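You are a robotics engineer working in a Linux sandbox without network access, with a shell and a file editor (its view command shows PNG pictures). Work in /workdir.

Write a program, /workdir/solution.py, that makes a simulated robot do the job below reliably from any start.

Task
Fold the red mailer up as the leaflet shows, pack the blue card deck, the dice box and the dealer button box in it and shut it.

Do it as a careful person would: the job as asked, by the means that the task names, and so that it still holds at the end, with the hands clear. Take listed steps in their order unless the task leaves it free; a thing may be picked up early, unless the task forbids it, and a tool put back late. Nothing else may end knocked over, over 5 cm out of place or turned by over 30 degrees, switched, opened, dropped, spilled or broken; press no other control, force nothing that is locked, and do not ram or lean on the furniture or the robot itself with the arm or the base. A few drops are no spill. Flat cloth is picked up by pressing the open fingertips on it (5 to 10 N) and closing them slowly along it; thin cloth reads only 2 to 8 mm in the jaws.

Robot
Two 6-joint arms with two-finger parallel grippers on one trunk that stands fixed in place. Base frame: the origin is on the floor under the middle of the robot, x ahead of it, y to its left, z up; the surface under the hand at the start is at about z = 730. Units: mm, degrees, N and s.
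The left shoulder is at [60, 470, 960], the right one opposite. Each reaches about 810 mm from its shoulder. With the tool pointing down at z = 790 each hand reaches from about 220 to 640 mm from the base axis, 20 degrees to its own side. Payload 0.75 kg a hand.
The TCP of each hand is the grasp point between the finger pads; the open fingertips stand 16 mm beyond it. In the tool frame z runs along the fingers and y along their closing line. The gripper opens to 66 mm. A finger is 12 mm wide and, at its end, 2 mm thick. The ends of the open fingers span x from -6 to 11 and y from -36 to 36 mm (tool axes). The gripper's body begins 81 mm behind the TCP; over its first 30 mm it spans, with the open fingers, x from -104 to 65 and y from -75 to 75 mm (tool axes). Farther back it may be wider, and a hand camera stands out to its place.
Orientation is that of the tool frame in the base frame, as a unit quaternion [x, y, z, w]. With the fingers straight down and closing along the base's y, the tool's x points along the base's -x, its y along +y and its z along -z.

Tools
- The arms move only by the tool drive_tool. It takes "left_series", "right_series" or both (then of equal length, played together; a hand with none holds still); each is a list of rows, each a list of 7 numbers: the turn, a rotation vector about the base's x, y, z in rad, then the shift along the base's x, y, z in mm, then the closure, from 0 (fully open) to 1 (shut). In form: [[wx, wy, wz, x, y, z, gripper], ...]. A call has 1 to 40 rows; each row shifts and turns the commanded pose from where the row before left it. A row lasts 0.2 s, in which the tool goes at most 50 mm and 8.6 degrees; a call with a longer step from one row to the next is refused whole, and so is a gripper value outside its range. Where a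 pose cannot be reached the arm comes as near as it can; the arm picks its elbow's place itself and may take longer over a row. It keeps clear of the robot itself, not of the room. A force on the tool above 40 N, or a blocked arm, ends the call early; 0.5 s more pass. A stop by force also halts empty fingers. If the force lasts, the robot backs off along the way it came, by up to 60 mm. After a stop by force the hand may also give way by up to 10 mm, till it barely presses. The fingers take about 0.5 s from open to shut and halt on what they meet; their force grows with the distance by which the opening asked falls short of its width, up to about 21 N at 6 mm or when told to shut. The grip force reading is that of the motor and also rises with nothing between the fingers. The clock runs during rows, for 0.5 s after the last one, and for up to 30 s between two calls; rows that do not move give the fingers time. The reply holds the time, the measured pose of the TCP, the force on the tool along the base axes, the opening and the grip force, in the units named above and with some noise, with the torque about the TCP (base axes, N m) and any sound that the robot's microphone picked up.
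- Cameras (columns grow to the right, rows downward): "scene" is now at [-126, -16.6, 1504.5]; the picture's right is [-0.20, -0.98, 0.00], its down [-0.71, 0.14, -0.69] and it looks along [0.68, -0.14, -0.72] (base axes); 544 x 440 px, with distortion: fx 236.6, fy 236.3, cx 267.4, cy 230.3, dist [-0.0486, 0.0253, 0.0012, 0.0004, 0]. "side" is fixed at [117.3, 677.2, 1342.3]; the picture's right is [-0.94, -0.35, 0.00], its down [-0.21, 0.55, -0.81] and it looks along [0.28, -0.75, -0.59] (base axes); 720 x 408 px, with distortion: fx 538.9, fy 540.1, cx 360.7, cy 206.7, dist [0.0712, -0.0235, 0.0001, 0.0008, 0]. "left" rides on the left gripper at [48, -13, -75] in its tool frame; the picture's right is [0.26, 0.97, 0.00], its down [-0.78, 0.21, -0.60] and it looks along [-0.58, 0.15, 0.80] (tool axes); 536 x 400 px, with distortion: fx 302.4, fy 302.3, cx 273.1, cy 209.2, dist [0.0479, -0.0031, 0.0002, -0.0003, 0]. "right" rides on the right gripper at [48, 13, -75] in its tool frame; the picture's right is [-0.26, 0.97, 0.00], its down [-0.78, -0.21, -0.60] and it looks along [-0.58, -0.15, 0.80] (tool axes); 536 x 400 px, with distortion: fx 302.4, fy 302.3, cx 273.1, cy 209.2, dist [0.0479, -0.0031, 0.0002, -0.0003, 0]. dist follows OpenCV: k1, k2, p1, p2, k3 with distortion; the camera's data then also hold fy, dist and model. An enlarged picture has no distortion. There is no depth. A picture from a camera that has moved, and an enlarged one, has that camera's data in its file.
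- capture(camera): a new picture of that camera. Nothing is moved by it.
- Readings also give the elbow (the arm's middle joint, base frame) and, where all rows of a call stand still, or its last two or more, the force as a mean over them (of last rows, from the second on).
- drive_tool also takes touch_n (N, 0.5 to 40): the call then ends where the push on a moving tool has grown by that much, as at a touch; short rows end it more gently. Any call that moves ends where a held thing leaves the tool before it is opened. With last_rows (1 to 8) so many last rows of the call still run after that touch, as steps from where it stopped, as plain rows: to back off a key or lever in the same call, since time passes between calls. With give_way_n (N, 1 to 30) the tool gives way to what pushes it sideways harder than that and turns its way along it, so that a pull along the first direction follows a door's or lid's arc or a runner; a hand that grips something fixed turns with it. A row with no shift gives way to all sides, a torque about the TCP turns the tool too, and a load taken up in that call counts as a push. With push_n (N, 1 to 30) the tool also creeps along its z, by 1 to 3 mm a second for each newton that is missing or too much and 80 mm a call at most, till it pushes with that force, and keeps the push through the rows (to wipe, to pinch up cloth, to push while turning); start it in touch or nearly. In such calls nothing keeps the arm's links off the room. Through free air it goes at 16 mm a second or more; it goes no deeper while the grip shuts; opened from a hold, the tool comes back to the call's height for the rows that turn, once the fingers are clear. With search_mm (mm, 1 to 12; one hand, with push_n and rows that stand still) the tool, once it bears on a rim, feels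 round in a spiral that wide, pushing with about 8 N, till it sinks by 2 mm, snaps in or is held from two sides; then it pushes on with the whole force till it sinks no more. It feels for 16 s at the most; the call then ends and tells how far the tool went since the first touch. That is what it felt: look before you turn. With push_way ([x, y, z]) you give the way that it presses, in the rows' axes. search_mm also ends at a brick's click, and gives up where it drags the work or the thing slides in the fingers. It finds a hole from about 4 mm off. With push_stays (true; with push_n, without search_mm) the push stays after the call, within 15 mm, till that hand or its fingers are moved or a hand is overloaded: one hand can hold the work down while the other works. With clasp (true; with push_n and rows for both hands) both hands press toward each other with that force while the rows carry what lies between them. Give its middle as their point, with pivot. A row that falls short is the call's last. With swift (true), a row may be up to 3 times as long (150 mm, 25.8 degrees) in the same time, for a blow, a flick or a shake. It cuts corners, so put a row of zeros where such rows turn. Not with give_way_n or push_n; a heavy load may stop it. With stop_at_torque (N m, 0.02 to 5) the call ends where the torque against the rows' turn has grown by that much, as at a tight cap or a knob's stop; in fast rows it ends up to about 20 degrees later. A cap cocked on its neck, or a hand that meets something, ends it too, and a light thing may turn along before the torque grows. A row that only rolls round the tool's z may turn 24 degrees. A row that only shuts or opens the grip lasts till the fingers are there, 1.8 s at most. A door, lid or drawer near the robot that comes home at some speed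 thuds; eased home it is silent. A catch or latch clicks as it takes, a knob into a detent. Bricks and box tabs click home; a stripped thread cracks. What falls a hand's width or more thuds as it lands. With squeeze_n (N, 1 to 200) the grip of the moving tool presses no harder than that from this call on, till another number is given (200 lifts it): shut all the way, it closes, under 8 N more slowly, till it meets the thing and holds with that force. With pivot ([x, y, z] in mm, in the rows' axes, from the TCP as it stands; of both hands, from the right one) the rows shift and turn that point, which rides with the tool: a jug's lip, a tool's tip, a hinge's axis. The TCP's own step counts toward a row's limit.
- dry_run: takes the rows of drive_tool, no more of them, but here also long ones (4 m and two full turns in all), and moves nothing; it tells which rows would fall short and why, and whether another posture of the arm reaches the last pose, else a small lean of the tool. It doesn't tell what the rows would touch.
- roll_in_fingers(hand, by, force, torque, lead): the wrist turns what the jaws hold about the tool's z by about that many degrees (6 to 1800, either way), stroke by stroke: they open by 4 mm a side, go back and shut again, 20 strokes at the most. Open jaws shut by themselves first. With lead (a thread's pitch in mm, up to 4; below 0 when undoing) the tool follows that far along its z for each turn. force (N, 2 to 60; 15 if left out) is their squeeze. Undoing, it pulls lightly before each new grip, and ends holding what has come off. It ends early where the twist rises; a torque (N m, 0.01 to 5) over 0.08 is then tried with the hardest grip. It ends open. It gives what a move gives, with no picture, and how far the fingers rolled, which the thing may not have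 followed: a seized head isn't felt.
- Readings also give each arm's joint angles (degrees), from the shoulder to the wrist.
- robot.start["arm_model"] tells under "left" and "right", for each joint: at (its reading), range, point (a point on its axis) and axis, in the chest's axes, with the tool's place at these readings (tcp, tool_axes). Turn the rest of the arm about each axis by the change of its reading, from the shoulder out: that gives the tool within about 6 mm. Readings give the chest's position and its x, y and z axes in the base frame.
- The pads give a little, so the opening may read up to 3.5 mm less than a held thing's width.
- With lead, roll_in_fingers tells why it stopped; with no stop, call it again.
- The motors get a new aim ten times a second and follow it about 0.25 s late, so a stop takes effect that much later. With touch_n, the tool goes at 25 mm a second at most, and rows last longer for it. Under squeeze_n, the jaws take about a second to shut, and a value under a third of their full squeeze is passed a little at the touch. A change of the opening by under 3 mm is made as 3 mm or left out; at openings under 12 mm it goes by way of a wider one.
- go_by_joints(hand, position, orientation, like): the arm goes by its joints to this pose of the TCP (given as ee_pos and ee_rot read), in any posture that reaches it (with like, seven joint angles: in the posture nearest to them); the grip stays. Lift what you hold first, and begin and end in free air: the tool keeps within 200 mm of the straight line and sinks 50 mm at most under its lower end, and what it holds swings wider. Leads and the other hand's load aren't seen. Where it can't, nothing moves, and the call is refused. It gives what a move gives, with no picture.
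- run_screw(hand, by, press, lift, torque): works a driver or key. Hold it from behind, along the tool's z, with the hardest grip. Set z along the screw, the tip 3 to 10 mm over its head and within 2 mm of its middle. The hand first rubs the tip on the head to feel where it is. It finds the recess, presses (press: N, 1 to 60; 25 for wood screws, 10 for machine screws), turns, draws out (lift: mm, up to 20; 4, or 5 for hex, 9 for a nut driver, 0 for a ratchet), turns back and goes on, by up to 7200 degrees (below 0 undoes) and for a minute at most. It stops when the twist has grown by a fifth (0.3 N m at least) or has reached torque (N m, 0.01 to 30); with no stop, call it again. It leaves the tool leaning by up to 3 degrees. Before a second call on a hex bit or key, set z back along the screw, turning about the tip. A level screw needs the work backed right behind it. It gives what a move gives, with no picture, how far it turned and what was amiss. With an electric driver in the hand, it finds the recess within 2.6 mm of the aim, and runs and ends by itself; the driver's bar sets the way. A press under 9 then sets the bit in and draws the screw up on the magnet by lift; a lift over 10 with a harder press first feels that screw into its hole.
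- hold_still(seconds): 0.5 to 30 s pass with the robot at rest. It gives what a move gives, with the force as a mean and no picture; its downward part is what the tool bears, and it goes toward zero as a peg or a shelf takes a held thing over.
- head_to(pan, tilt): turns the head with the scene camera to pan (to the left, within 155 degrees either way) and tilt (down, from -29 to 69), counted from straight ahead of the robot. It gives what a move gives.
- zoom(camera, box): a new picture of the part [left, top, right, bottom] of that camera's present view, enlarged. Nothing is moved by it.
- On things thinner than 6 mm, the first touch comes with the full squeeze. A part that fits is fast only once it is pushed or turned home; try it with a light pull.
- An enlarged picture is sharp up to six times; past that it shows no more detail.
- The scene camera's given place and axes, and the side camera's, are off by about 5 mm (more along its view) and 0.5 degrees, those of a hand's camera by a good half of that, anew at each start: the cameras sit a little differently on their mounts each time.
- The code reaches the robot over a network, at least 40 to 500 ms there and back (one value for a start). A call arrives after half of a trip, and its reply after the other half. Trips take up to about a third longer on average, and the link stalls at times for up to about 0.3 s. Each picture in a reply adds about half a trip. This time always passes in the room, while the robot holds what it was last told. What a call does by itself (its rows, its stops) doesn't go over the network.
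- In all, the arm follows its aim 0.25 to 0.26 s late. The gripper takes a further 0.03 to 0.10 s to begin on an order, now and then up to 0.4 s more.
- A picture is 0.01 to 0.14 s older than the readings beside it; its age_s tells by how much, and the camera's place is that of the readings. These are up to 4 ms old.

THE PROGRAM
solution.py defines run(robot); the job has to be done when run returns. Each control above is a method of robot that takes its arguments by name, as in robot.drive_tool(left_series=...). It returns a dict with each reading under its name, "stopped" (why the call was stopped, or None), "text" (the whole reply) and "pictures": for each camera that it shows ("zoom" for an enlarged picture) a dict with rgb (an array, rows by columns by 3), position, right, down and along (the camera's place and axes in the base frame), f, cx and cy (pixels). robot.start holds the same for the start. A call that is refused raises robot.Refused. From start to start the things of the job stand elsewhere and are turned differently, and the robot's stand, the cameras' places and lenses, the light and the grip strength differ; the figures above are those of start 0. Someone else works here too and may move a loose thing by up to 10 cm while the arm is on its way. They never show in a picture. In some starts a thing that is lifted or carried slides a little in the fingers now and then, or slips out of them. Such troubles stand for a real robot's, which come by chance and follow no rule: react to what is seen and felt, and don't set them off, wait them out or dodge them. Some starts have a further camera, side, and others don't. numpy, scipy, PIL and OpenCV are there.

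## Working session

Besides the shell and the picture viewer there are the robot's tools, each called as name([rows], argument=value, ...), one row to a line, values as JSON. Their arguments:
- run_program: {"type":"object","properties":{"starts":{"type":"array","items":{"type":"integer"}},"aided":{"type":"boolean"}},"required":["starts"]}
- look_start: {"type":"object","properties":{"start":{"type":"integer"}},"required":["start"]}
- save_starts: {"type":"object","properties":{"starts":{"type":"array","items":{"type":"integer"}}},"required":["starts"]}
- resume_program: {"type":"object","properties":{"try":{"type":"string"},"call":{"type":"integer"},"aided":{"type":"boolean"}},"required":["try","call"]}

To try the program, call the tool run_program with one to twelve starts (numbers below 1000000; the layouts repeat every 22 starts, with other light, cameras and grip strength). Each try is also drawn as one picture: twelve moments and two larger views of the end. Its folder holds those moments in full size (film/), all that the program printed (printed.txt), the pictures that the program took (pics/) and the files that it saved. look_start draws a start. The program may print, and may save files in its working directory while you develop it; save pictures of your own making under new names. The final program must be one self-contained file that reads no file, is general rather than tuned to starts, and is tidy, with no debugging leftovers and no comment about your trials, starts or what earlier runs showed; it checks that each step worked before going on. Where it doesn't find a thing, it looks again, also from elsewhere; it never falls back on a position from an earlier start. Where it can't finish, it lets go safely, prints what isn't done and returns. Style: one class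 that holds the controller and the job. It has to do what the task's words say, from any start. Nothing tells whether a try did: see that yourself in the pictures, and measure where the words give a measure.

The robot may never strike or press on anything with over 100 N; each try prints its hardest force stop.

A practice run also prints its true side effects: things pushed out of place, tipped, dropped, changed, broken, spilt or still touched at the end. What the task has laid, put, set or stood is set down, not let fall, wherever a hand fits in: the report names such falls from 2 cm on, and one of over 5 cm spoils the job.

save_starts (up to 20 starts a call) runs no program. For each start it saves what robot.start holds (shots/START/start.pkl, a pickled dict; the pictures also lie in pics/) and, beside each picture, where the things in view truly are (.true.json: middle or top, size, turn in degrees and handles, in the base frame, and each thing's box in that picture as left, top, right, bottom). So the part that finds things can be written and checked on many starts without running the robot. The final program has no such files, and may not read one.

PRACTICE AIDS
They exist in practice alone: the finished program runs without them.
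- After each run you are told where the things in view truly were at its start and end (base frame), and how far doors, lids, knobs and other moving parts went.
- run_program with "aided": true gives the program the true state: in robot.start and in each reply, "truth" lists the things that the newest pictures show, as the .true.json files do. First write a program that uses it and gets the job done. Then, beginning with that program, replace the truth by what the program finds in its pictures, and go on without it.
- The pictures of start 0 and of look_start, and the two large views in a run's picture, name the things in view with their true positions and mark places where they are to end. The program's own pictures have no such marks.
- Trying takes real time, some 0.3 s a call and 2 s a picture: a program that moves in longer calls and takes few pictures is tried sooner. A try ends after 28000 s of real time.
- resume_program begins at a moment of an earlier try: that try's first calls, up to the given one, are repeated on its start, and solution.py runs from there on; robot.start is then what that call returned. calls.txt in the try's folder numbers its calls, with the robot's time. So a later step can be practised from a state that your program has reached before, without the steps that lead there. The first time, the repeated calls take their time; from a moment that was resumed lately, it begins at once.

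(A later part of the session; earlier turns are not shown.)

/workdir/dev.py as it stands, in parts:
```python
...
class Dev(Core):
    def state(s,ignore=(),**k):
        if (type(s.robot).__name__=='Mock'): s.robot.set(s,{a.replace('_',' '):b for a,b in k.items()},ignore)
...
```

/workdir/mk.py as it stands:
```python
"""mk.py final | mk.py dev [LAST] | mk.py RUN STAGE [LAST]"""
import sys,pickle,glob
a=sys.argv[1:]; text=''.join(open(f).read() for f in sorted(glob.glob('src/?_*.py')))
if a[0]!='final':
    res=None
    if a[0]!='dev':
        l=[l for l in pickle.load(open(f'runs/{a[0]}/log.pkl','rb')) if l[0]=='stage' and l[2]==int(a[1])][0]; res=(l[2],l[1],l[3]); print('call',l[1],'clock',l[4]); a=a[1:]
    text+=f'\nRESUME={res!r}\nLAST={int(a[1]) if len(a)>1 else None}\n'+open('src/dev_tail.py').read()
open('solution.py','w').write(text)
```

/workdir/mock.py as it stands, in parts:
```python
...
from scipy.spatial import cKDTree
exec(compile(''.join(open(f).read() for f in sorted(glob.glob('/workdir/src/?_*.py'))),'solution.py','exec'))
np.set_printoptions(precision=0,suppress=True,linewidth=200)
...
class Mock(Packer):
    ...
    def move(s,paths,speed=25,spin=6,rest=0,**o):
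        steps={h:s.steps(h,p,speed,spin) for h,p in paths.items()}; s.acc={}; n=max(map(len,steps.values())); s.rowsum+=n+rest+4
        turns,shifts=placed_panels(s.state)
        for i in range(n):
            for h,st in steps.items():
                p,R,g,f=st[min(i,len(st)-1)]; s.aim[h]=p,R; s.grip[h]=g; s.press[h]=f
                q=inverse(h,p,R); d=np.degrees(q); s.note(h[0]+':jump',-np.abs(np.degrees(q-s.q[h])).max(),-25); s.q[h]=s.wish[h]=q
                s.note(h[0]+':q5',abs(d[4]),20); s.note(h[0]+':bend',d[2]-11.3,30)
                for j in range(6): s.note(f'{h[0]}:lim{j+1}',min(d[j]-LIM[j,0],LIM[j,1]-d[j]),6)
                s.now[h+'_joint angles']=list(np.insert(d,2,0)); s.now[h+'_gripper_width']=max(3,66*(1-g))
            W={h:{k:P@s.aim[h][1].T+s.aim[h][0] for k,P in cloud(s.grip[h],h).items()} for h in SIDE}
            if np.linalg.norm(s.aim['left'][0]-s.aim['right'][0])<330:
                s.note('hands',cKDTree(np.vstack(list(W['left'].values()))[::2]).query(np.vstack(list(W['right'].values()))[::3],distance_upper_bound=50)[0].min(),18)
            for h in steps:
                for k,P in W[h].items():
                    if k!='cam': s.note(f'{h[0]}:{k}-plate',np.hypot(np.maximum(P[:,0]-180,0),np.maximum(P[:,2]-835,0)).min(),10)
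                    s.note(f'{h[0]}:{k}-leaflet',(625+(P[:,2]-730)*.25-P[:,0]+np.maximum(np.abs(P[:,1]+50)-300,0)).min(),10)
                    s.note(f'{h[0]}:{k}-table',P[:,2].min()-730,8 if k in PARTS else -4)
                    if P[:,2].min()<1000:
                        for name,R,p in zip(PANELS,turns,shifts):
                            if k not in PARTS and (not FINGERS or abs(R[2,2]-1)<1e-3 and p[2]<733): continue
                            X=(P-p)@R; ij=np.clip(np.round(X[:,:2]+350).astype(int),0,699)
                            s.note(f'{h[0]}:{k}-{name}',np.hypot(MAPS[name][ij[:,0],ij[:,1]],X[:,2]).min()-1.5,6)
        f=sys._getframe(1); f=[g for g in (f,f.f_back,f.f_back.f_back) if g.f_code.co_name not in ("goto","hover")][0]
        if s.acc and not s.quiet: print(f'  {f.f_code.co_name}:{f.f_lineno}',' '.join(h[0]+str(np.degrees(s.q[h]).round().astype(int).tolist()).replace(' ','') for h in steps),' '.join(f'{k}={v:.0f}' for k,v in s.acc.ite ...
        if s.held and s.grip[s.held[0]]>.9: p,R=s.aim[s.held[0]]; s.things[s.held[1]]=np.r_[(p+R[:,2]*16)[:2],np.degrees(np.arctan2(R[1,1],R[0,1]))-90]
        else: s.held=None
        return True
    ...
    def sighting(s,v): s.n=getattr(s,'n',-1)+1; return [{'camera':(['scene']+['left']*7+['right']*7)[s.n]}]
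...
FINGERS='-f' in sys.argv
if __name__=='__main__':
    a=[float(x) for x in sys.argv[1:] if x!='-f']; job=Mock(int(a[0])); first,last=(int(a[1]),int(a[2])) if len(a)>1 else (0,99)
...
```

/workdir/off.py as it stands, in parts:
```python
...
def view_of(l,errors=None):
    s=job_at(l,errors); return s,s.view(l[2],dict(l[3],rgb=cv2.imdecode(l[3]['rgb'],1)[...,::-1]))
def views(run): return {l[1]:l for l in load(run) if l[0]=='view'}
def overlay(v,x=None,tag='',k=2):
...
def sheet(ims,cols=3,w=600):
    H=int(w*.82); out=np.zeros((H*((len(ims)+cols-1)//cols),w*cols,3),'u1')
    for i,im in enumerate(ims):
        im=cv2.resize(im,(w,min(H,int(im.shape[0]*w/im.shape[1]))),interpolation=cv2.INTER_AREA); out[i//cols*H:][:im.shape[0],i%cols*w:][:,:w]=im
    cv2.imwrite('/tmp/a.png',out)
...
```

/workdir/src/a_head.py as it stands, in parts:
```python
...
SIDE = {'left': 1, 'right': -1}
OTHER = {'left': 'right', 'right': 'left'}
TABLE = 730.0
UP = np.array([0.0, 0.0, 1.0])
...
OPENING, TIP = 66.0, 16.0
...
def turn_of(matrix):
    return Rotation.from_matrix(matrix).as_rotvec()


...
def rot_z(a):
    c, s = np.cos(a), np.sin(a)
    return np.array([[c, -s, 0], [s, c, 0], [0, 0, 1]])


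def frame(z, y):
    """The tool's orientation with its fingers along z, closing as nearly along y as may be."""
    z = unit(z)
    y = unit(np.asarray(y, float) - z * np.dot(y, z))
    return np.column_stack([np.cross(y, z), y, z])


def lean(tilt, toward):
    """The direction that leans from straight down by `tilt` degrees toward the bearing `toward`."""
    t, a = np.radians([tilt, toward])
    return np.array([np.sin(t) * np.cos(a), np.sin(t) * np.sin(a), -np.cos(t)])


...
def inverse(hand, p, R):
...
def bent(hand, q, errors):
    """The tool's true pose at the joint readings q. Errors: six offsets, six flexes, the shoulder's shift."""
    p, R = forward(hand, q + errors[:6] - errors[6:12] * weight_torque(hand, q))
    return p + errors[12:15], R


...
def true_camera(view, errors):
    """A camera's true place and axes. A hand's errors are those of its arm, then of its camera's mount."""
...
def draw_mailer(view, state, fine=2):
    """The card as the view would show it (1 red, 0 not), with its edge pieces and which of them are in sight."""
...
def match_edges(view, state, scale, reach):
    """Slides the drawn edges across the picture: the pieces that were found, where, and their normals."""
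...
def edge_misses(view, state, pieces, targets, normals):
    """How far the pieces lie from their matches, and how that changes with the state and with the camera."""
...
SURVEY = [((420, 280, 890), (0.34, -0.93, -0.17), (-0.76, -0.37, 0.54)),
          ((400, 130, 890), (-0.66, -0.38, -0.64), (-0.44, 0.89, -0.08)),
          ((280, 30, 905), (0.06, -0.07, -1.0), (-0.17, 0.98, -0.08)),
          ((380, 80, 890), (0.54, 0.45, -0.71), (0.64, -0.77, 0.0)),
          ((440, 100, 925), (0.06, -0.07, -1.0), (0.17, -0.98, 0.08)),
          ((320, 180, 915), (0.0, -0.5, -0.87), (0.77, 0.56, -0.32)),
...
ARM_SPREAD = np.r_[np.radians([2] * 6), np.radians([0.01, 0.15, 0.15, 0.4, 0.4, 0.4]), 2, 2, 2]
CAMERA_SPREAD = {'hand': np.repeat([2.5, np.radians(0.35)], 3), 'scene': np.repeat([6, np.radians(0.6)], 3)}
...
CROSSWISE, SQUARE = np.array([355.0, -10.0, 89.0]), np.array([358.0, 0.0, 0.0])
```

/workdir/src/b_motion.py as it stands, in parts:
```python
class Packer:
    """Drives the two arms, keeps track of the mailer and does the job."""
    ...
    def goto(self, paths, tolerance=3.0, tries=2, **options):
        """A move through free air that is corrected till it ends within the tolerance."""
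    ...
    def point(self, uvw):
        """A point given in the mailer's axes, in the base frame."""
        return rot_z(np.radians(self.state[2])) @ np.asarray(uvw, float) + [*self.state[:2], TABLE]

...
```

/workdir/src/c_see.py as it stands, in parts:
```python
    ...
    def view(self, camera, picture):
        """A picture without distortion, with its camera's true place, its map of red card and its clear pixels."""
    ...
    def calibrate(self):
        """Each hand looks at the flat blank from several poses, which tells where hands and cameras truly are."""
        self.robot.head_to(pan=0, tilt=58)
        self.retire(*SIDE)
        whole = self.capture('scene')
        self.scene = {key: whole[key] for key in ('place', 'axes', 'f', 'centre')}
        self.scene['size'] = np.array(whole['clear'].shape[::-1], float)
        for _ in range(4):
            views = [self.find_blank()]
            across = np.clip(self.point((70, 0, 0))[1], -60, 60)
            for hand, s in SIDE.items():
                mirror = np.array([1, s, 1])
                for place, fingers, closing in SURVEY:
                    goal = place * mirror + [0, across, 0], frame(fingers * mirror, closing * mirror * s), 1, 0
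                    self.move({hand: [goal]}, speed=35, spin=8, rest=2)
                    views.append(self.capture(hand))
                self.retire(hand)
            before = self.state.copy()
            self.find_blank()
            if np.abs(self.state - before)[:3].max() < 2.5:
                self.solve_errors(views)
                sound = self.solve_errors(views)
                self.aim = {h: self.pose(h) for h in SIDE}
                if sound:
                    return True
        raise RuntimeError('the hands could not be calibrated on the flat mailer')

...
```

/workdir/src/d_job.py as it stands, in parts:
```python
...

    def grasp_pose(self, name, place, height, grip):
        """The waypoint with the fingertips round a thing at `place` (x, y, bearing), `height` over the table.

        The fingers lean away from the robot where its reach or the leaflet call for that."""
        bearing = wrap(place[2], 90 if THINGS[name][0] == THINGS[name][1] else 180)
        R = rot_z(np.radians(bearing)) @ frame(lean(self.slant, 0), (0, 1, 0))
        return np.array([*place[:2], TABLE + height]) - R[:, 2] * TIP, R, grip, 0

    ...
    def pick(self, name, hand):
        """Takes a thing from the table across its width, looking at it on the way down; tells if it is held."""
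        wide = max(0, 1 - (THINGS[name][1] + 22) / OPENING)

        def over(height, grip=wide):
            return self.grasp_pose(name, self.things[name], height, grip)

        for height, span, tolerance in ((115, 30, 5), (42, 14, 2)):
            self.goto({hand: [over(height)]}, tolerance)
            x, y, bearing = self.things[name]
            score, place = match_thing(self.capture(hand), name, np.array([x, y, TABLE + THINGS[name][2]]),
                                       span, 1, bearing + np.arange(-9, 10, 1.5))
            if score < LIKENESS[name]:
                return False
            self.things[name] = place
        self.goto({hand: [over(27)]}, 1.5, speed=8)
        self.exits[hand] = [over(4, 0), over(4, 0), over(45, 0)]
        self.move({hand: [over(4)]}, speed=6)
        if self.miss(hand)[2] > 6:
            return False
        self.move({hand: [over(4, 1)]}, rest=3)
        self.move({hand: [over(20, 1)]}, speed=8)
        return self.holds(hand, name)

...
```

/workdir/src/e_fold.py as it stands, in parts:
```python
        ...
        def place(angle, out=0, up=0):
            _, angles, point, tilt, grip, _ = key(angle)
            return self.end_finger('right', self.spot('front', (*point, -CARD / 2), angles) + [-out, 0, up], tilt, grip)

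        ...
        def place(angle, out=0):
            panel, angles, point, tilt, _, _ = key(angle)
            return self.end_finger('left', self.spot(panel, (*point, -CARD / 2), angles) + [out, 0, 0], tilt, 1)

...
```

run_program(starts=[0,3,7,1], aided=true)

```text
start 0: the program ran to its end; ended at 222 s after 107 calls; force stops 0; side effects: none; picture: runs/050_start0/film.png
truly, at the start (base frame, mm): red mailer middle [312.0, -46.0, 731.0], turned -83.0 degrees; blue card deck middle [551.0, 270.0, 739.0], turned -101.0 degrees; red mailer inside top [316.0, -45.0, 733.0], turned -83.0 degrees; dice box middle [527.0, -207.0, 739.0], turned 27.0 degrees; dealer button box middle [532.0, -305.0, 738.0], turned 78.0 degrees; red mailer left back ear middle [388.0, 86.0, 731.0], turned to 0.0 degrees (shut 90.0, open 0.0); red mailer left outer wall middle [295.0, 86.0, 731.0], turned to -0.0 degrees (shut 90.0, open 0.0); red mailer left wall top middle [291.0, 123.0, 731.0], turned to 0.0 degrees (shut 90.0, open 0.0); red mailer left inner wall middle [286.0, 159.0, 731.0], turned to 0.0 degrees (shut 90.0, open 0.0); red mailer back wall middle [404.0, -34.0, 731.0], turned to -0.0 degrees (shut 90.0, open 0.0); red mailer left front ear middle [206.0, 63.0, 731.0], turned to -0.0 degrees (shut 90.0, open 0.0); red mailer left lid wing middle [481.0, 89.0, 731.0], turned to 0.0 degrees (shut 90.0, open 0.0); red mailer right inner wall middle [338.0, -251.0, 731.0], turned to 0.0 degrees (shut 90.0, open 0.0); red mailer right wall top middle [333.0, -214.0, 731.0], turned to 0.0 degrees (shut 90.0, open 0.0); red mailer right back ear middle [418.0, -154.0, 731.0], turned to 0.0 degrees (shut 90.0, open 0.0); red mailer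 right outer wall middle [329.0, -177.0, 731.0], turned to -0.0 degrees (shut 90.0, open 0.0)
truly, at the end (base frame, mm): red mailer middle [312.0, -46.0, 731.0], turned -83.0 degrees; blue card deck middle [551.0, 270.0, 739.0], turned -101.0 degrees; red mailer inside top [316.0, -45.0, 733.0], turned -83.0 degrees; dice box middle [527.0, -207.0, 739.0], turned 27.0 degrees; dealer button box middle [532.0, -305.0, 738.0], turned 78.0 degrees; red mailer right inner wall middle [338.0, -251.0, 731.0], turned to 0.0 degrees (shut 90.0, open 0.0); red mailer right wall top middle [333.0, -214.0, 731.0], turned to 0.0 degrees (shut 90.0, open 0.0); red mailer right outer wall middle [329.0, -177.0, 731.0], turned to -0.0 degrees (shut 90.0, open 0.0); red mailer right front ear middle [236.0, -177.0, 731.0], turned to -0.0 degrees (shut 90.0, open 0.0); red mailer left inner wall middle [286.0, 159.0, 731.0], turned to 0.0 degrees (shut 90.0, open 0.0); red mailer right back ear middle [418.0, -154.0, 731.0], turned to 0.0 degrees (shut 90.0, open 0.0); red mailer left wall top middle [291.0, 123.0, 731.0], turned to 0.0 degrees (shut 90.0, open 0.0); red mailer left outer wall middle [295.0, 86.0, 731.0], turned to -0.0 degrees (shut 90.0, open 0.0); red mailer left back ear middle [388.0, 86.0, 731.0], turned to 0.0 degrees (shut 90.0, open 0.0); red mailer right lid wing middle [509.0, -134.0, 731.0], turned to 0.0 degrees (shut 90.0, open 0.0); blue charger middle [85.0, -672.0, 747.0], turned -108.0 degrees
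truly, parts that move: red mailer left back ear turns from 90 (shut) to 0 (open) degrees: 0 at the start, 0 to 0 on the way, 0 at the end; red mailer left outer wall turns from 90 (shut) to 0 (open) degrees: -0 at the start, -0 to -0 on the way, -0 at the end; red mailer left wall top turns from 90 (shut) to 0 (open) degrees: 0 at the start, 0 to 0 on the way, 0 at the end; red mailer left inner wall turns from 90 (shut) to 0 (open) degrees: 0 at the start, 0 to 0 on the way, 0 at the end; red mailer back wall turns from 90 (shut) to 0 (open) degrees: -0 at the start, -0 to -0 on the way, -0 at the end; red mailer left front ear turns from 90 (shut) to 0 (open) degrees: -0 at the start, -0 to -0 on the way, -0 at the end; red mailer left lid wing turns from 90 (shut) to 0 (open) degrees: 0 at the start, 0 to 0 on the way, 0 at the end; red mailer right inner wall turns from 90 (shut) to 0 (open) degrees: 0 at the start, 0 to 0 on the way, 0 at the end
FAILED 1 RuntimeError: no attempt worked

start 3: the program ran to its end; ended at 315 s after 139 calls; force stops 0; side effects: none; picture: runs/050_start3/film.png
truly, at the start (base frame, mm): red mailer middle [261.0, -151.0, 731.0], turned -108.0 degrees; blue card deck middle [435.0, 97.0, 739.0], turned 102.0 degrees; red mailer inside top [265.0, -153.0, 733.0], turned -108.0 degrees; dice box middle [556.0, -379.0, 739.0], turned 164.0 degrees; dealer button box middle [379.0, -431.0, 738.0], turned 155.0 degrees; red mailer left outer wall middle [302.0, -26.0, 731.0], turned to -0.0 degrees (shut 90.0, open 0.0); red mailer left wall top middle [314.0, 10.0, 731.0], turned to 0.0 degrees (shut 90.0, open 0.0); red mailer left front ear middle [212.0, -8.0, 731.0], turned to -0.0 degrees (shut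 90.0, open 0.0); red mailer left inner wall middle [325.0, 45.0, 731.0], turned to 0.0 degrees (shut 90.0, open 0.0); red mailer left back ear middle [386.0, -65.0, 731.0], turned to 0.0 degrees (shut 90.0, open 0.0); red mailer front wall middle [173.0, -123.0, 731.0], turned to 0.0 degrees (shut 90.0, open 0.0); red mailer back wall middle [349.0, -180.0, 731.0], turned to -0.0 degrees (shut 90.0, open 0.0); red mailer left lid wing middle [471.0, -102.0, 731.0], turned to 0.0 degrees (shut 90.0, open 0.0); red mailer lid middle [436.0, -209.0, 731.0], turned to -0.0 degrees (shut 90.0, open 0.0); red mailer right outer wall middle [220.0, -277.0, 731.0], turned to -0.0 degrees (shut 90.0, open 0.0); red mailer right lid wing middle [401.0, -316.0, 731.0], turned to 0.0 degrees (shut 90.0, open 0.0)
truly, at the end (base frame, mm): red mailer middle [261.0, -151.0, 731.0], turned -108.0 degrees; blue card deck middle [435.0, 97.0, 739.0], turned 102.0 degrees; red mailer inside top [265.0, -153.0, 733.0], turned -108.0 degrees; dice box middle [556.0, -379.0, 739.0], turned 164.0 degrees; dealer button box middle [379.0, -431.0, 738.0], turned 155.0 degrees; red mailer right back ear middle [310.0, -295.0, 731.0], turned to 0.0 degrees (shut 90.0, open 0.0); red mailer right inner wall middle [197.0, -348.0, 731.0], turned to 0.0 degrees (shut 90.0, open 0.0); red mailer right wall top middle [208.0, -313.0, 731.0], turned to 0.0 degrees (shut 90.0, open 0.0); red mailer right lid wing middle [401.0, -316.0, 731.0], turned to 0.0 degrees (shut 90.0, open 0.0); red mailer right outer wall middle [220.0, -277.0, 731.0], turned to -0.0 degrees (shut 90.0, open 0.0); red mailer back wall middle [349.0, -180.0, 731.0], turned to -0.0 degrees (shut 90.0, open 0.0); red mailer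 right front ear middle [136.0, -238.0, 731.0], turned to -0.0 degrees (shut 90.0, open 0.0); red mailer lid middle [436.0, -209.0, 731.0], turned to -0.0 degrees (shut 90.0, open 0.0); red mailer tuck flap middle [520.0, -236.0, 731.0], turned to -0.0 degrees (shut 90.0, open 0.0); red mailer front wall middle [173.0, -123.0, 731.0], turned to 0.0 degrees (shut 90.0, open 0.0); red mailer left lid wing middle [471.0, -102.0, 731.0], turned to 0.0 degrees (shut 90.0, open 0.0)
truly, parts that move: red mailer left outer wall turns from 90 (shut) to 0 (open) degrees: -0 at the start, -0 to -0 on the way, -0 at the end; red mailer left wall top turns from 90 (shut) to 0 (open) degrees: 0 at the start, 0 to 0 on the way, 0 at the end; red mailer left front ear turns from 90 (shut) to 0 (open) degrees: -0 at the start, -0 to -0 on the way, -0 at the end; red mailer left inner wall turns from 90 (shut) to 0 (open) degrees: 0 at the start, 0 to 0 on the way, 0 at the end; red mailer left back ear turns from 90 (shut) to 0 (open) degrees: 0 at the start, 0 to 0 on the way, 0 at the end; red mailer front wall turns from 90 (shut) to 0 (open) degrees: 0 at the start, 0 to 0 on the way, 0 at the end; red mailer back wall turns from 90 (shut) to 0 (open) degrees: -0 at the start, -0 to -0 on the way, -0 at the end; red mailer left lid wing turns from 90 (shut) to 0 (open) degrees: 0 at the start, 0 to 0 on the way, 0 at the end
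FAILED 0 RuntimeError: the hands could not be calibrated on the flat mailer

start 7: the program ran to its end; ended at 208 s after 107 calls; force stops 0; side effects: none; picture: runs/050_start7/film.png
truly, at the start (base frame, mm): red mailer middle [352.0, 54.0, 731.0], turned -130.0 degrees; blue card deck middle [563.0, 269.0, 739.0], turned 141.0 degrees; red mailer inside top [355.0, 51.0, 733.0], turned -130.0 degrees; dice box middle [571.0, -299.0, 739.0], turned -64.0 degrees; dealer button box middle [320.0, -342.0, 738.0], turned 137.0 degrees; red mailer right lid wing middle [423.0, -150.0, 731.0], turned to 0.0 degrees (shut 90.0, open 0.0); red mailer right back ear middle [345.0, -98.0, 731.0], turned to 0.0 degrees (shut 90.0, open 0.0); red mailer front wall middle [280.0, 113.0, 731.0], turned to 0.0 degrees (shut 90.0, open 0.0); red mailer right front ear middle [204.0, 19.0, 731.0], turned to -0.0 degrees (shut 90.0, open 0.0); red mailer right outer wall middle [268.0, -48.0, 731.0], turned to -0.0 degrees (shut 90.0, open 0.0); red mailer right inner wall middle [220.0, -106.0, 731.0], turned to 0.0 degrees (shut 90.0, open 0.0); red mailer right wall top middle [244.0, -77.0, 731.0], turned to 0.0 degrees (shut 90.0, open 0.0); red mailer back wall middle [424.0, -6.0, 731.0], turned to -0.0 degrees (shut 90.0, open 0.0); red mailer left front ear middle [359.0, 206.0, 731.0], turned to -0.0 degrees (shut 90.0, open 0.0); red mailer left outer wall middle [436.0, 156.0, 731.0], turned to -0.0 degrees (shut 90.0, open 0.0); red mailer lid middle [494.0, -64.0, 731.0], turned to -0.0 degrees (shut 90.0, open 0.0)
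truly, at the end (base frame, mm): red mailer middle [352.0, 54.0, 731.0], turned -130.0 degrees; blue card deck middle [563.0, 269.0, 739.0], turned 141.0 degrees; red mailer inside top [355.0, 51.0, 733.0], turned -130.0 degrees; dice box middle [571.0, -299.0, 739.0], turned -64.0 degrees; dealer button box middle [320.0, -342.0, 738.0], turned 137.0 degrees; red mailer left front ear middle [359.0, 206.0, 731.0], turned to -0.0 degrees (shut 90.0, open 0.0); red mailer left inner wall middle [484.0, 213.0, 731.0], turned to 0.0 degrees (shut 90.0, open 0.0); red mailer left wall top middle [460.0, 185.0, 731.0], turned to 0.0 degrees (shut 90.0, open 0.0); red mailer left outer wall middle [436.0, 156.0, 731.0], turned to -0.0 degrees (shut 90.0, open 0.0); red mailer right lid wing middle [423.0, -150.0, 731.0], turned to 0.0 degrees (shut 90.0, open 0.0); red mailer front wall middle [280.0, 113.0, 731.0], turned to 0.0 degrees (shut 90.0, open 0.0); red mailer right inner wall middle [220.0, -106.0, 731.0], turned to 0.0 degrees (shut 90.0, open 0.0); red mailer right back ear middle [345.0, -98.0, 731.0], turned to 0.0 degrees (shut 90.0, open 0.0); red mailer right wall top middle [244.0, -77.0, 731.0], turned to 0.0 degrees (shut 90.0, open 0.0); red mailer right outer wall middle [268.0, -48.0, 731.0], turned to -0.0 degrees (shut 90.0, open 0.0); red mailer left back ear middle [500.0, 89.0, 731.0], turned to 0.0 degrees (shut 90.0, open 0.0)
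truly, parts that move: red mailer right lid wing turns from 90 (shut) to 0 (open) degrees: 0 at the start, 0 to 0 on the way, 0 at the end; red mailer right back ear turns from 90 (shut) to 0 (open) degrees: 0 at the start, 0 to 0 on the way, 0 at the end; red mailer front wall turns from 90 (shut) to 0 (open) degrees: 0 at the start, 0 to 0 on the way, 0 at the end; red mailer right front ear turns from 90 (shut) to 0 (open) degrees: -0 at the start, -0 to -0 on the way, -0 at the end; red mailer right outer wall turns from 90 (shut) to 0 (open) degrees: -0 at the start, -0 to -0 on the way, -0 at the end; red mailer right inner wall turns from 90 (shut) to 0 (open) degrees: 0 at the start, 0 to 0 on the way, 0 at the end; red mailer right wall top turns from 90 (shut) to 0 (open) degrees: 0 at the start, 0 to 0 on the way, 0 at the end; red mailer back wall turns from 90 (shut) to 0 (open) degrees: -0 at the start, -0 to -0 on the way, -0 at the end
FAILED 1 RuntimeError: no attempt worked

start 1: the program ran to its end; ended at 194 s after 107 calls; force stops 0; side effects: none; picture: runs/050_start1/film.png
truly, at the start (base frame, mm): red mailer middle [331.0, -42.0, 731.0], turned -110.0 degrees; blue card deck middle [550.0, 213.0, 739.0], turned 22.0 degrees; red mailer inside top [335.0, -43.0, 733.0], turned -110.0 degrees; dice box middle [581.0, -295.0, 739.0], turned 27.0 degrees; dealer button box middle [440.0, -313.0, 738.0], turned -1.0 degrees; red mailer right back ear middle [375.0, -188.0, 731.0], turned to 0.0 degrees (shut 90.0, open 0.0); red mailer left front ear middle [288.0, 104.0, 731.0], turned to -0.0 degrees (shut 90.0, open 0.0); red mailer right lid wing middle [466.0, -211.0, 731.0], turned to 0.0 degrees (shut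 90.0, open 0.0); red mailer right wall top middle [273.0, -201.0, 731.0], turned to 0.0 degrees (shut 90.0, open 0.0); red mailer front wall middle [245.0, -10.0, 731.0], turned to 0.0 degrees (shut 90.0, open 0.0); red mailer right inner wall middle [260.0, -236.0, 731.0], turned to 0.0 degrees (shut 90.0, open 0.0); red mailer left outer wall middle [377.0, 82.0, 731.0], turned to -0.0 degrees (shut 90.0, open 0.0); red mailer right outer wall middle [286.0, -166.0, 731.0], turned to -0.0 degrees (shut 90.0, open 0.0); red mailer left wall top middle [390.0, 117.0, 731.0], turned to 0.0 degrees (shut 90.0, open 0.0); red mailer left inner wall middle [403.0, 152.0, 731.0], turned to 0.0 degrees (shut 90.0, open 0.0); red mailer back wall middle [419.0, -74.0, 731.0], turned to -0.0 degrees (shut 90.0, open 0.0)
truly, at the end (base frame, mm): red mailer middle [331.0, -42.0, 731.0], turned -110.0 degrees; blue card deck middle [550.0, 213.0, 739.0], turned 22.0 degrees; red mailer inside top [335.0, -43.0, 733.0], turned -110.0 degrees; dice box middle [581.0, -295.0, 739.0], turned 27.0 degrees; dealer button box middle [440.0, -313.0, 738.0], turned -1.0 degrees; red mailer right inner wall middle [260.0, -236.0, 731.0], turned to 0.0 degrees (shut 90.0, open 0.0); red mailer right wall top middle [273.0, -201.0, 731.0], turned to 0.0 degrees (shut 90.0, open 0.0); red mailer right back ear middle [375.0, -188.0, 731.0], turned to 0.0 degrees (shut 90.0, open 0.0); red mailer right outer wall middle [286.0, -166.0, 731.0], turned to -0.0 degrees (shut 90.0, open 0.0); red mailer right lid wing middle [466.0, -211.0, 731.0], turned to 0.0 degrees (shut 90.0, open 0.0); red mailer left inner wall middle [403.0, 152.0, 731.0], turned to 0.0 degrees (shut 90.0, open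 0.0); red mailer right front ear middle [203.0, -124.0, 731.0], turned to -0.0 degrees (shut 90.0, open 0.0); red mailer left wall top middle [390.0, 117.0, 731.0], turned to 0.0 degrees (shut 90.0, open 0.0); red mailer left front ear middle [288.0, 104.0, 731.0], turned to -0.0 degrees (shut 90.0, open 0.0); red mailer left outer wall middle [377.0, 82.0, 731.0], turned to -0.0 degrees (shut 90.0, open 0.0); blue charger middle [85.0, -672.0, 747.0], turned -108.0 degrees
truly, parts that move: red mailer right back ear turns from 90 (shut) to 0 (open) degrees: 0 at the start, 0 to 0 on the way, 0 at the end; red mailer left front ear turns from 90 (shut) to 0 (open) degrees: -0 at the start, -0 to -0 on the way, -0 at the end; red mailer right lid wing turns from 90 (shut) to 0 (open) degrees: 0 at the start, 0 to 0 on the way, 0 at the end; red mailer right wall top turns from 90 (shut) to 0 (open) degrees: 0 at the start, 0 to 0 on the way, 0 at the end; red mailer front wall turns from 90 (shut) to 0 (open) degrees: 0 at the start, 0 to 0 on the way, 0 at the end; red mailer right inner wall turns from 90 (shut) to 0 (open) degrees: 0 at the start, 0 to 0 on the way, 0 at the end; red mailer left outer wall turns from 90 (shut) to 0 (open) degrees: -0 at the start, -0 to -0 on the way, -0 at the end; red mailer right outer wall turns from 90 (shut) to 0 (open) degrees: -0 at the start, -0 to -0 on the way, -0 at the end
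FAILED 1 RuntimeError: no attempt worked
```

```bash
cd /workdir; ls runs | tail -4
```

```text
050_start0
050_start1
050_start3
050_start7
```

```bash
cd /workdir; head -14 runs/050_start0/say.txt | cut -c1-200; head -16 runs/050_start3/say.txt | cut -c1-200; head -60 runs/050_start0/calls.txt | tail -26 | cut -c1-100
```

```text
== 0 finding the mailer call 0 real 0
left [-0.5 -0.   0.3  1.4 -0.7  0.2  0.  -0.  -0.  -0.4 -0.5 -0. ] [-0.2  0.6 -2.1  0.9  1.2  0.5] [ 0.   0.1 -0. ]
right [ 0.9  0.1  0.3 -2.2 -1.6 -1.5 -0.  -0.  -0.  -0.1 -0.1 -0. ] [-0.4 -0.8 -0.8  0.1 -0.8 -1.5] [ 0.1  0.3 -0. ]
scene [4.4 1.  3.9] [-0.   0.2  0. ]
blank True [314.5 -46.3   7.3] true [312. -46.   7.]
left [-0.6 -0.2  0.3  1.4 -0.7  0.2  0.  -0.  -0.  -0.4 -0.5 -0.1] [-0.1  0.5 -2.4  1.2  1.   0.6] [-0.   0.1 -0. ]
right [ 0.9  0.1  0.3 -2.3 -1.6 -1.5 -0.  -0.  -0.  -0.1 -0.1 -0.1] [-0.4 -0.7 -0.8 -0.1 -1.  -1.5] [ 0.1  0.3 -0. ]
scene [4.9 1.6 3.4] [-0.1  0.2  0. ]
blank True [314.5 -46.4   7.3] true [312. -46.   7.]
== 1 clearing the table call 37 real 54
38 found blue card deck [553.  269.5 170. ] ([551.0, 270.0, 739.0], -101.0, 0)
39 found dice box [ 529.8 -207.8   28. ] ([527.0, -207.0, 739.0], 27.0, 0)
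40 found dealer button box [ 536.  -306.2  258. ] ([532.0, -305.0, 738.0], 78.0, 0)
45 found blue card deck [553.  269.5 170. ] ([551.0, 270.0, 739.0], -101.0, 0)
== 0 finding the mailer call 0 real 0
no sighting left 37
no sighting left 37
no sighting right 37
no sighting right 37
no sighting right 37
left [ 0.4  0.3 -0.5 -0.1 -1.5 -2.  -0.  -0.  -0.  -0.  -0.3 -0.1] [ 0.1 -1.8 -3.2 -1.4  1.8  1. ] [ 0.  -0.2  0. ]
right [ 1.1 -0.6  0.1 -5.7 -0.5 -0.6 -0.   0.1  0.1  0.   0.3  0. ] [-0.2  2.1 -0.6 -5.3 -4.   2.9] [ 0.3 -0.2  0. ]
scene [ 0.3 -2.6  6.4] [-0.2  0.1  0.1]
blank False [ 265.9 -157.7  -18.2] true [ 261. -151.  -18.]
no sighting left 37
no sighting left 37
no sighting right 37
no sighting right 37
no sighting right 37
left [ 0.4  0.3 -0.5 -0.1 -1.5 -2.  -0.  -0.  -0.  -0.  -0.3 -0.1] [ 0.1 -1.6 -3.2 -1.2  1.8  1. ] [ 0.  -0.3  0. ]
35 79.1 s drive_tool
36 79.5 s zoom
37 80.5 s zoom
38 90.7 s zoom
39 92.3 s zoom
40 93.9 s zoom
41 98.3 s drive_tool
42 98.7 s capture
43 100.6 s drive_tool
44 103.2 s drive_tool
45 103.6 s zoom
46 105.1 s zoom
47 106.6 s zoom
48 111.0 s drive_tool
49 111.4 s capture
50 113.3 s drive_tool
51 116.0 s drive_tool
52 116.5 s zoom
53 118.0 s zoom
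54 119.6 s zoom
55 124.0 s drive_tool
56 124.4 s capture
57 126.3 s drive_tool
58 129.0 s drive_tool
59 129.3 s zoom
60 130.9 s zoom
```

```bash
cd /workdir; python off.py 050_start0 42 49; cp /tmp/a.png /tmp/b.png; cat > /tmp/t9.py <<'E'
import sys; sys.path.insert(0,'/workdir')
from off import *
V=views('050_start3'); ims=[]; L=[l for c,l in V.items() if 3<c<38]
s,_=view_of(V[37])
for l in L:
    _,v=view_of(l)
    if v['camera']=='scene': continue
    r=s.sighting(v)
    if r: v=dict(v,place=r[1],axes=r[2])
    ims.append(overlay(v,s.state,f'{l[1]} {v["camera"]} {bool(r)}'))
sheet(ims,5,380)
E
python /tmp/t9.py
```

```text
(no output)
```

View /tmp/b.png

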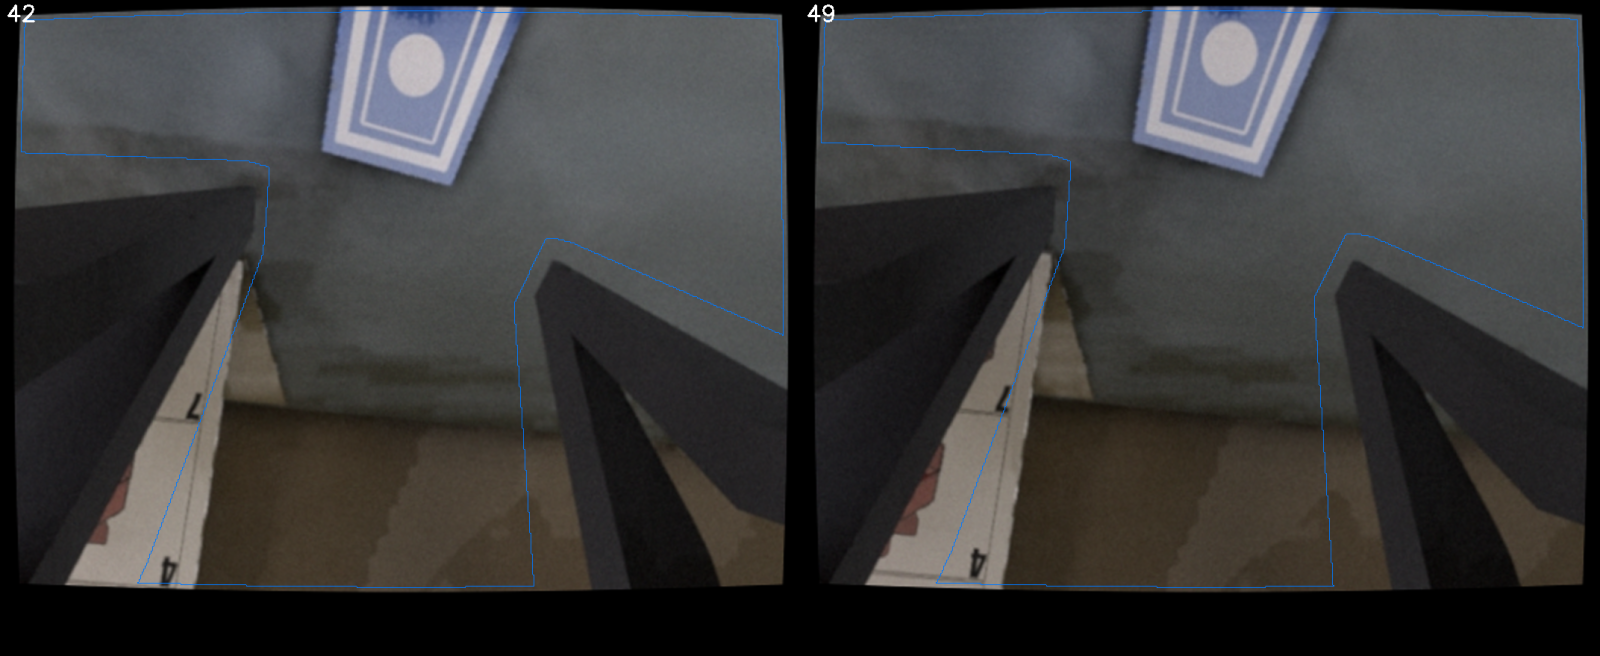

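View /tmp/a.png

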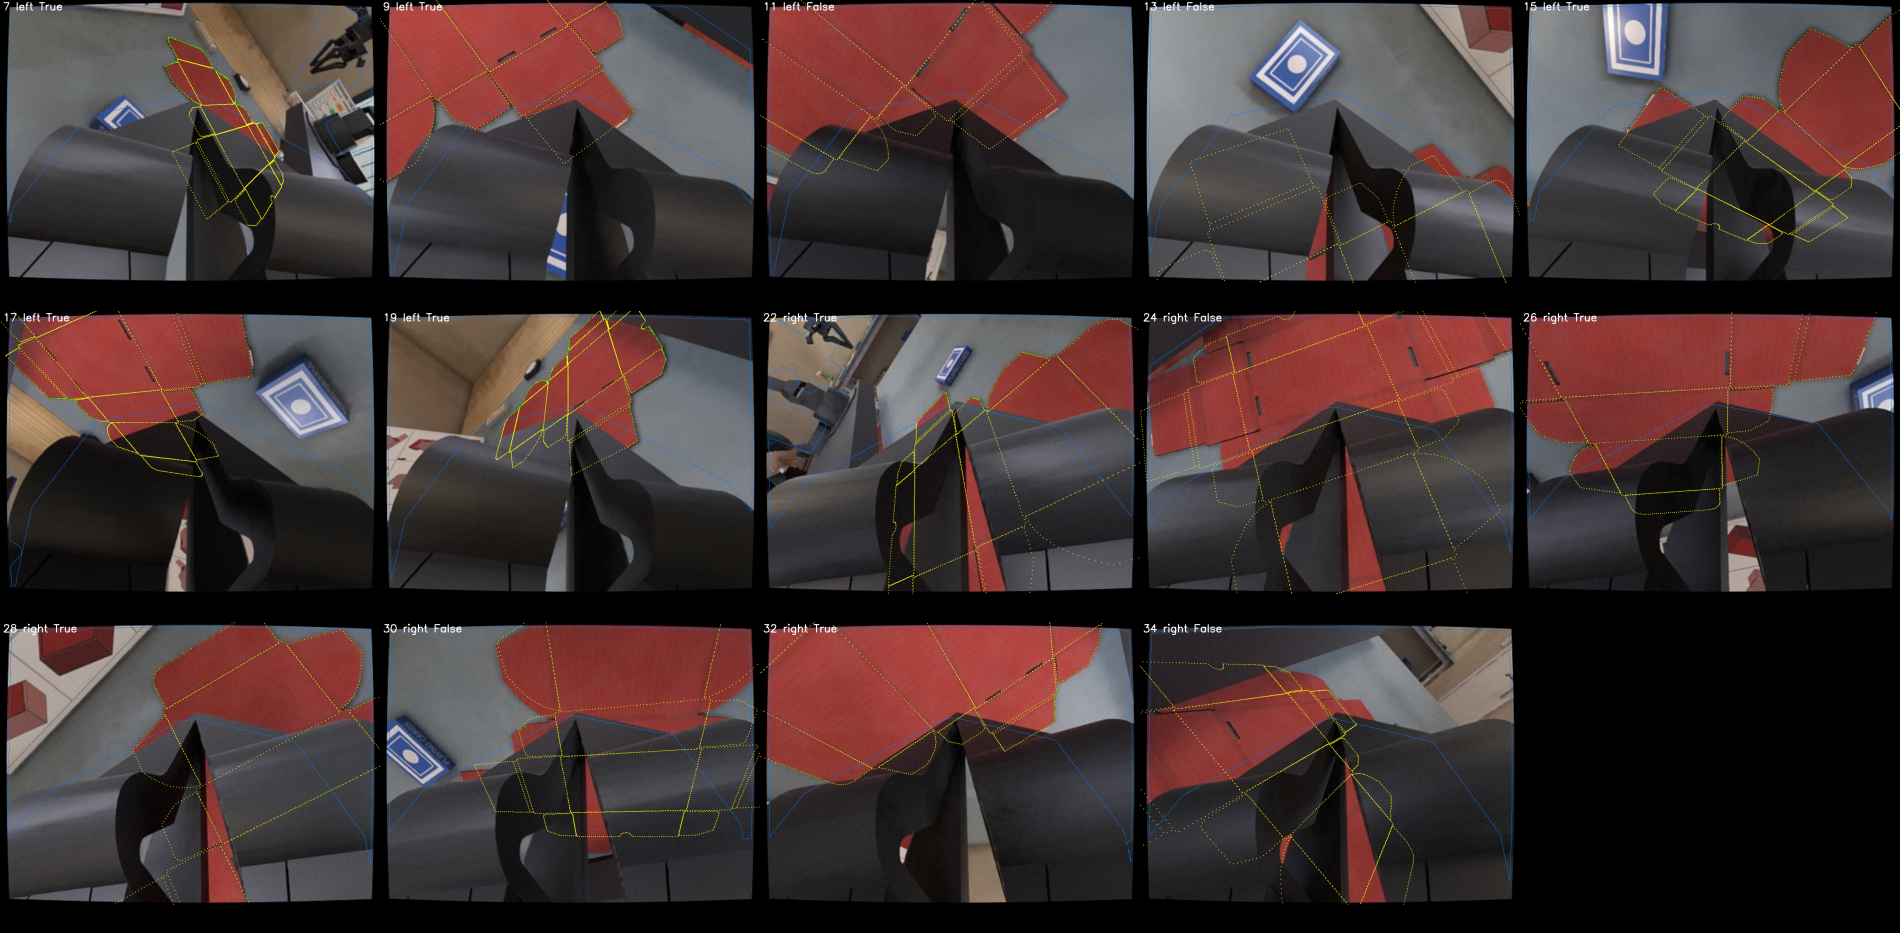

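```bash
cd /workdir; cat > /tmp/t10.py <<'E'
import sys; sys.path.insert(0,'/workdir'); sys.argv=['x']
from mock import *
import mock
MOUNT={h:(np.array([48,-13*s,-75.]),np.array([[.26*s,.97,0],[-.78,.21*s,-.6],[-.58,.15*s,.8]])) for h,s in SIDE.items()}
def synth(job,h,p,R):
    q=inverse(h,p,R); job.now[h+'_joint angles']=list(np.insert(np.degrees(q),2,0)); job.now[h+'_gripper_width']=66
    U,_,Vt=np.linalg.svd(MOUNT[h][1]); A=U@Vt@R.T
    v=Packer.view(job,h,dict(rgb=np.zeros((400,536,3)),f=302,cx=268,cy=200,position=p+R@MOUNT[h][0],right=A[0],down=A[1],along=A[2]))
    v['card']=draw_mailer(v,job.state)[0]; m=match_edges(v,job.state,1,4)
    return v,m,q
def quality(job,h,poses):
    H=np.eye(21); sp=np.r_[ARM_SPREAD,CAMERA_SPREAD['hand']]; ns=[]
    for p,R in poses:
        v,m,q=synth(job,h,p,R); ns.append(len(m[0]))
        if len(m[0])<70: continue
        _,_,J=edge_misses(v,job.state,*m[:3]); C=np.linalg.inv(J.T@J*.4+np.diag(1/np.repeat([20,.07],3)**2))+np.diag(np.repeat([.5,.002],3)**2)
        p0,A0=true_camera(v,np.zeros(21)); G=[]
        for k in range(21):
            e=np.zeros(21); e[k]=sp[k]*1e-2; p1,A1=true_camera(v,e); G.append(np.r_[p1-p0,turn_of(A1.T@A0)]*100)
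        G=np.array(G).T; H+=G.T@np.linalg.inv(C)@G
    C=np.linalg.inv(H); out=[]; s=SIDE[h]
    for p,R in(((330,200*s,750),frame(-UP,(1,0,0))),((355,95*s,770),frame(lean(16,0),(0,1,0))),((355,200*s,750),frame(lean(52,-90*s),(0,1,0))),((430,70*s,860),frame((0,-s,0),(1,0,0)))):
        q=inverse(h,np.array(p,float),R); T=lambda e:(lambda a,b:a+b[:,2]*16)(*bent(h,q,e)); G=np.array([(T(np.eye(21)[k]*sp[k]*1e-2)-T(np.zeros(21)))*100 for k in range(21)]).T
        out.append(np.sqrt(np.trace(G@C@G.T)))
    return ns,np.round(out,1).tolist()
if __name__=='__main__':
  for st in list(range(20))+[-1]:
    job=Mock(max(st,0))
    if st<0: job.state[:3]=CROSSWISE
    across=np.clip(job.point((70,0,0))[1],-60,60); o=f'{st} {job.state[:3]}'
    for h,s in SIDE.items():
        m=np.array([1,s,1]); job.now[OTHER[h]+'_joint angles']=list(np.insert(np.degrees(inverse(OTHER[h],np.array([300,-400.*s,930]),frame(-UP,(0,1,0)))),2,0))
        ns,sg=quality(job,h,[(pl*m+[0,across,0],frame(f*m,c*m*s)) for pl,f,c in SURVEY]); o+=f' {h[0]} {ns} {sg}'.replace(', ',',')
    print(o)
E
python /tmp/t10.py
```

```text
0 [312. -46.   7.] l [365,156,169,131,187,222,418] [0.8,0.8,0.9,0.9] r [372,146,181,153,219,204,399] [0.8,0.9,0.9,0.9]
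1 [331. -42. -20.] l [355,118,172,173,192,199,389] [0.9,0.8,1.0,0.9] r [385,149,189,139,207,236,440] [0.8,0.9,0.9,1.1]
2 [296.  -7.  30.] l [304,167,145,106,223,229,456] [0.8,0.9,0.9,1.0] r [339,135,165,141,216,218,419] [0.9,0.8,0.9,0.9]
3 [ 261. -151.  -18.] l [339,99,118,62,244,241,409] [1.1,1.0,1.2,1.1] r [211,105,148,142,169,133,297] [0.9,1.1,1.0,1.1]
4 [273. -51. -20.] l [347,126,169,105,232,230,428] [0.9,0.8,1.0,0.9] r [285,165,147,98,193,207,415] [0.9,0.9,1.0,1.0]
5 [291. -51.  -1.] l [326,154,168,120,185,212,427] [0.8,0.8,0.9,0.8] r [322,151,167,119,183,212,430] [0.8,0.9,0.9,1.0]
6 [ 277. -158.   30.] l [324,146,162,137,307,238,483] [0.9,0.8,1.0,0.9] r [225,184,146,133,247,201,384] [0.8,0.9,0.9,1.0]
7 [352.  54. -40.] l [324,128,183,148,156,204,348] [0.8,0.9,1.0,1.0] r [404,162,169,149,206,270,460] [0.8,0.8,0.9,0.9]
8 [313.  26.  15.] l [347,153,165,131,191,229,443] [0.8,0.9,0.9,1.0] r [372,147,173,170,215,196,384] [0.9,0.8,0.9,0.9]
9 [313. -12. -26.] l [343,132,176,167,202,213,381] [0.9,0.8,1.0,0.9] r [337,156,158,130,216,226,453] [0.8,0.9,0.9,1.0]
10 [ 291. -114.   -7.] l [367,105,149,103,189,265,413] [0.9,0.8,1.0,0.9] r [295,152,125,129,182,209,414] [0.9,0.9,0.9,1.0]
11 [279. -90. -23.] l [357,115,134,65,240,249,405] [1.0,0.9,1.1,1.0] r [271,123,137,102,161,197,395] [0.9,1.0,1.0,1.1]
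12 [264.  23. -18.] l [309,155,168,104,232,225,430] [0.8,0.8,0.9,0.9] r [293,190,156,97,193,195,419] [0.9,0.8,0.9,0.9]
13 [256.  11.  15.] l [271,185,152,96,197,198,418] [0.8,0.9,0.9,1.0] r [295,153,167,94,222,226,433] [0.8,0.8,0.9,0.9]
14 [ 264. -138.   15.] l [341,144,157,113,252,228,466] [0.9,0.8,1.0,0.9] r [251,187,116,152,220,216,395] [0.8,0.9,0.9,0.9]
15 [300.   2. -23.] l [358,136,174,163,217,220,409] [0.8,0.8,0.9,0.9] r [318,156,153,125,209,222,454] [0.9,0.9,0.9,1.0]
16 [282. -85.   6.] l [312,144,156,116,196,211,450] [0.9,0.8,1.0,0.9] r [299,170,151,128,194,212,430] [0.8,0.9,0.9,1.0]
17 [306. -18.  -8.] l [365,149,177,149,216,209,405] [0.8,0.8,0.9,0.8] r [357,153,167,128,194,219,436] [0.8,0.9,0.9,1.0]
18 [291. -24.  -9.] l [339,148,174,132,202,214,417] [0.8,0.8,0.9,0.8] r [321,157,159,120,195,211,444] [0.8,0.9,0.9,1.0]
19 [306. -38. -20.] l [363,132,162,166,215,218,383] [0.9,0.8,1.0,0.9] r [328,152,163,126,203,224,454] [0.9,1.0,1.0,1.1]
-1 [355. -10.  89.] l [304,129,183,121,257,232,403] [0.8,0.9,0.9,1.1] r [334,128,154,104,243,203,428] [0.9,0.9,1.0,0.9]
```

```bash
cd /workdir; cat > sub.py <<'E'
import glob
def sub(a,b):
    hits=[p for p in glob.glob('/workdir/src/*.py') if a in open(p).read()]
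    assert len(hits)==1 and open(hits[0]).read().count(a)==1,(hits,a)
    t=open(hits[0]).read(); open(hits[0],'w').write(t.replace(a,b))
def put(name,text):
    """replace the method/function `name` by text"""
    import re
    for p in glob.glob('/workdir/src/?_*.py'):
        t=open(p).read(); m=re.search(r'^( {0,4})def '+name+r'\(',t,re.M)
        if m:
            e=re.search(r'\n+(?=^ {0,%d}\S)|\n*\Z'%len(m[1]),t[m.end():],re.M); end=m.end()+e.start()
            open(p,'w').write(t[:m.start()]+text.strip('\n')+t[end:]); return
    raise KeyError(name)
E
python - <<'E'
from sub import *
sub("closing * mirror * s), 1, 0","closing * mirror * s), 0, 0")
sub("def grasp_pose(self, name, place, height, grip):","def grasp_pose(self, name, place, height, grip, short=0):")
sub("        return np.array([*place[:2], TABLE + height]) - R[:, 2] * TIP, R, grip, 0","""        back = rot_z(np.radians(bearing))[:, 0] * short
        return np.array([*place[:2], TABLE + height]) - back - R[:, 2] * TIP, R, grip, 0""")
sub("""        def over(height, grip=wide):
            return self.grasp_pose(name, self.things[name], height, grip)
""","""        def over(height, grip=wide, short=0):
            return self.grasp_pose(name, self.things[name], height, grip, short)
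""")
sub("""        for height, span, tolerance in ((115, 30, 5), (42, 14, 2)):
            self.goto({hand: [over(height)]}, tolerance)""","""        for height, span, tolerance in ((105, 30, 5), (42, 14, 2)):
            self.goto({hand: [over(height, short=height * np.radians(self.slant + 14))]}, tolerance)""")
E
python mk.py dev; python mock.py 1 0 3
```

```text
== 0 finding the mailer [331. -42. -20.] t 0
  calibrate:770 l[49,45,45,0,84,-122] l:bend=27
== 1 clearing the table [331. -42. -20.] t 66
  pick:827 r[18,43,83,4,38,-12] r:d405-leaflet=10
  pick:829 r[18,45,83,4,36,-13] r:d405-leaflet=4
  pick:832 r[18,45,83,4,36,-13] r:d405-leaflet=4
  pick:833 r[18,44,83,4,38,-12] r:d405-leaflet=6
== 2 turning the blank [331. -42. -20.] t 127
== end [357. -10.  91.] t 178
```

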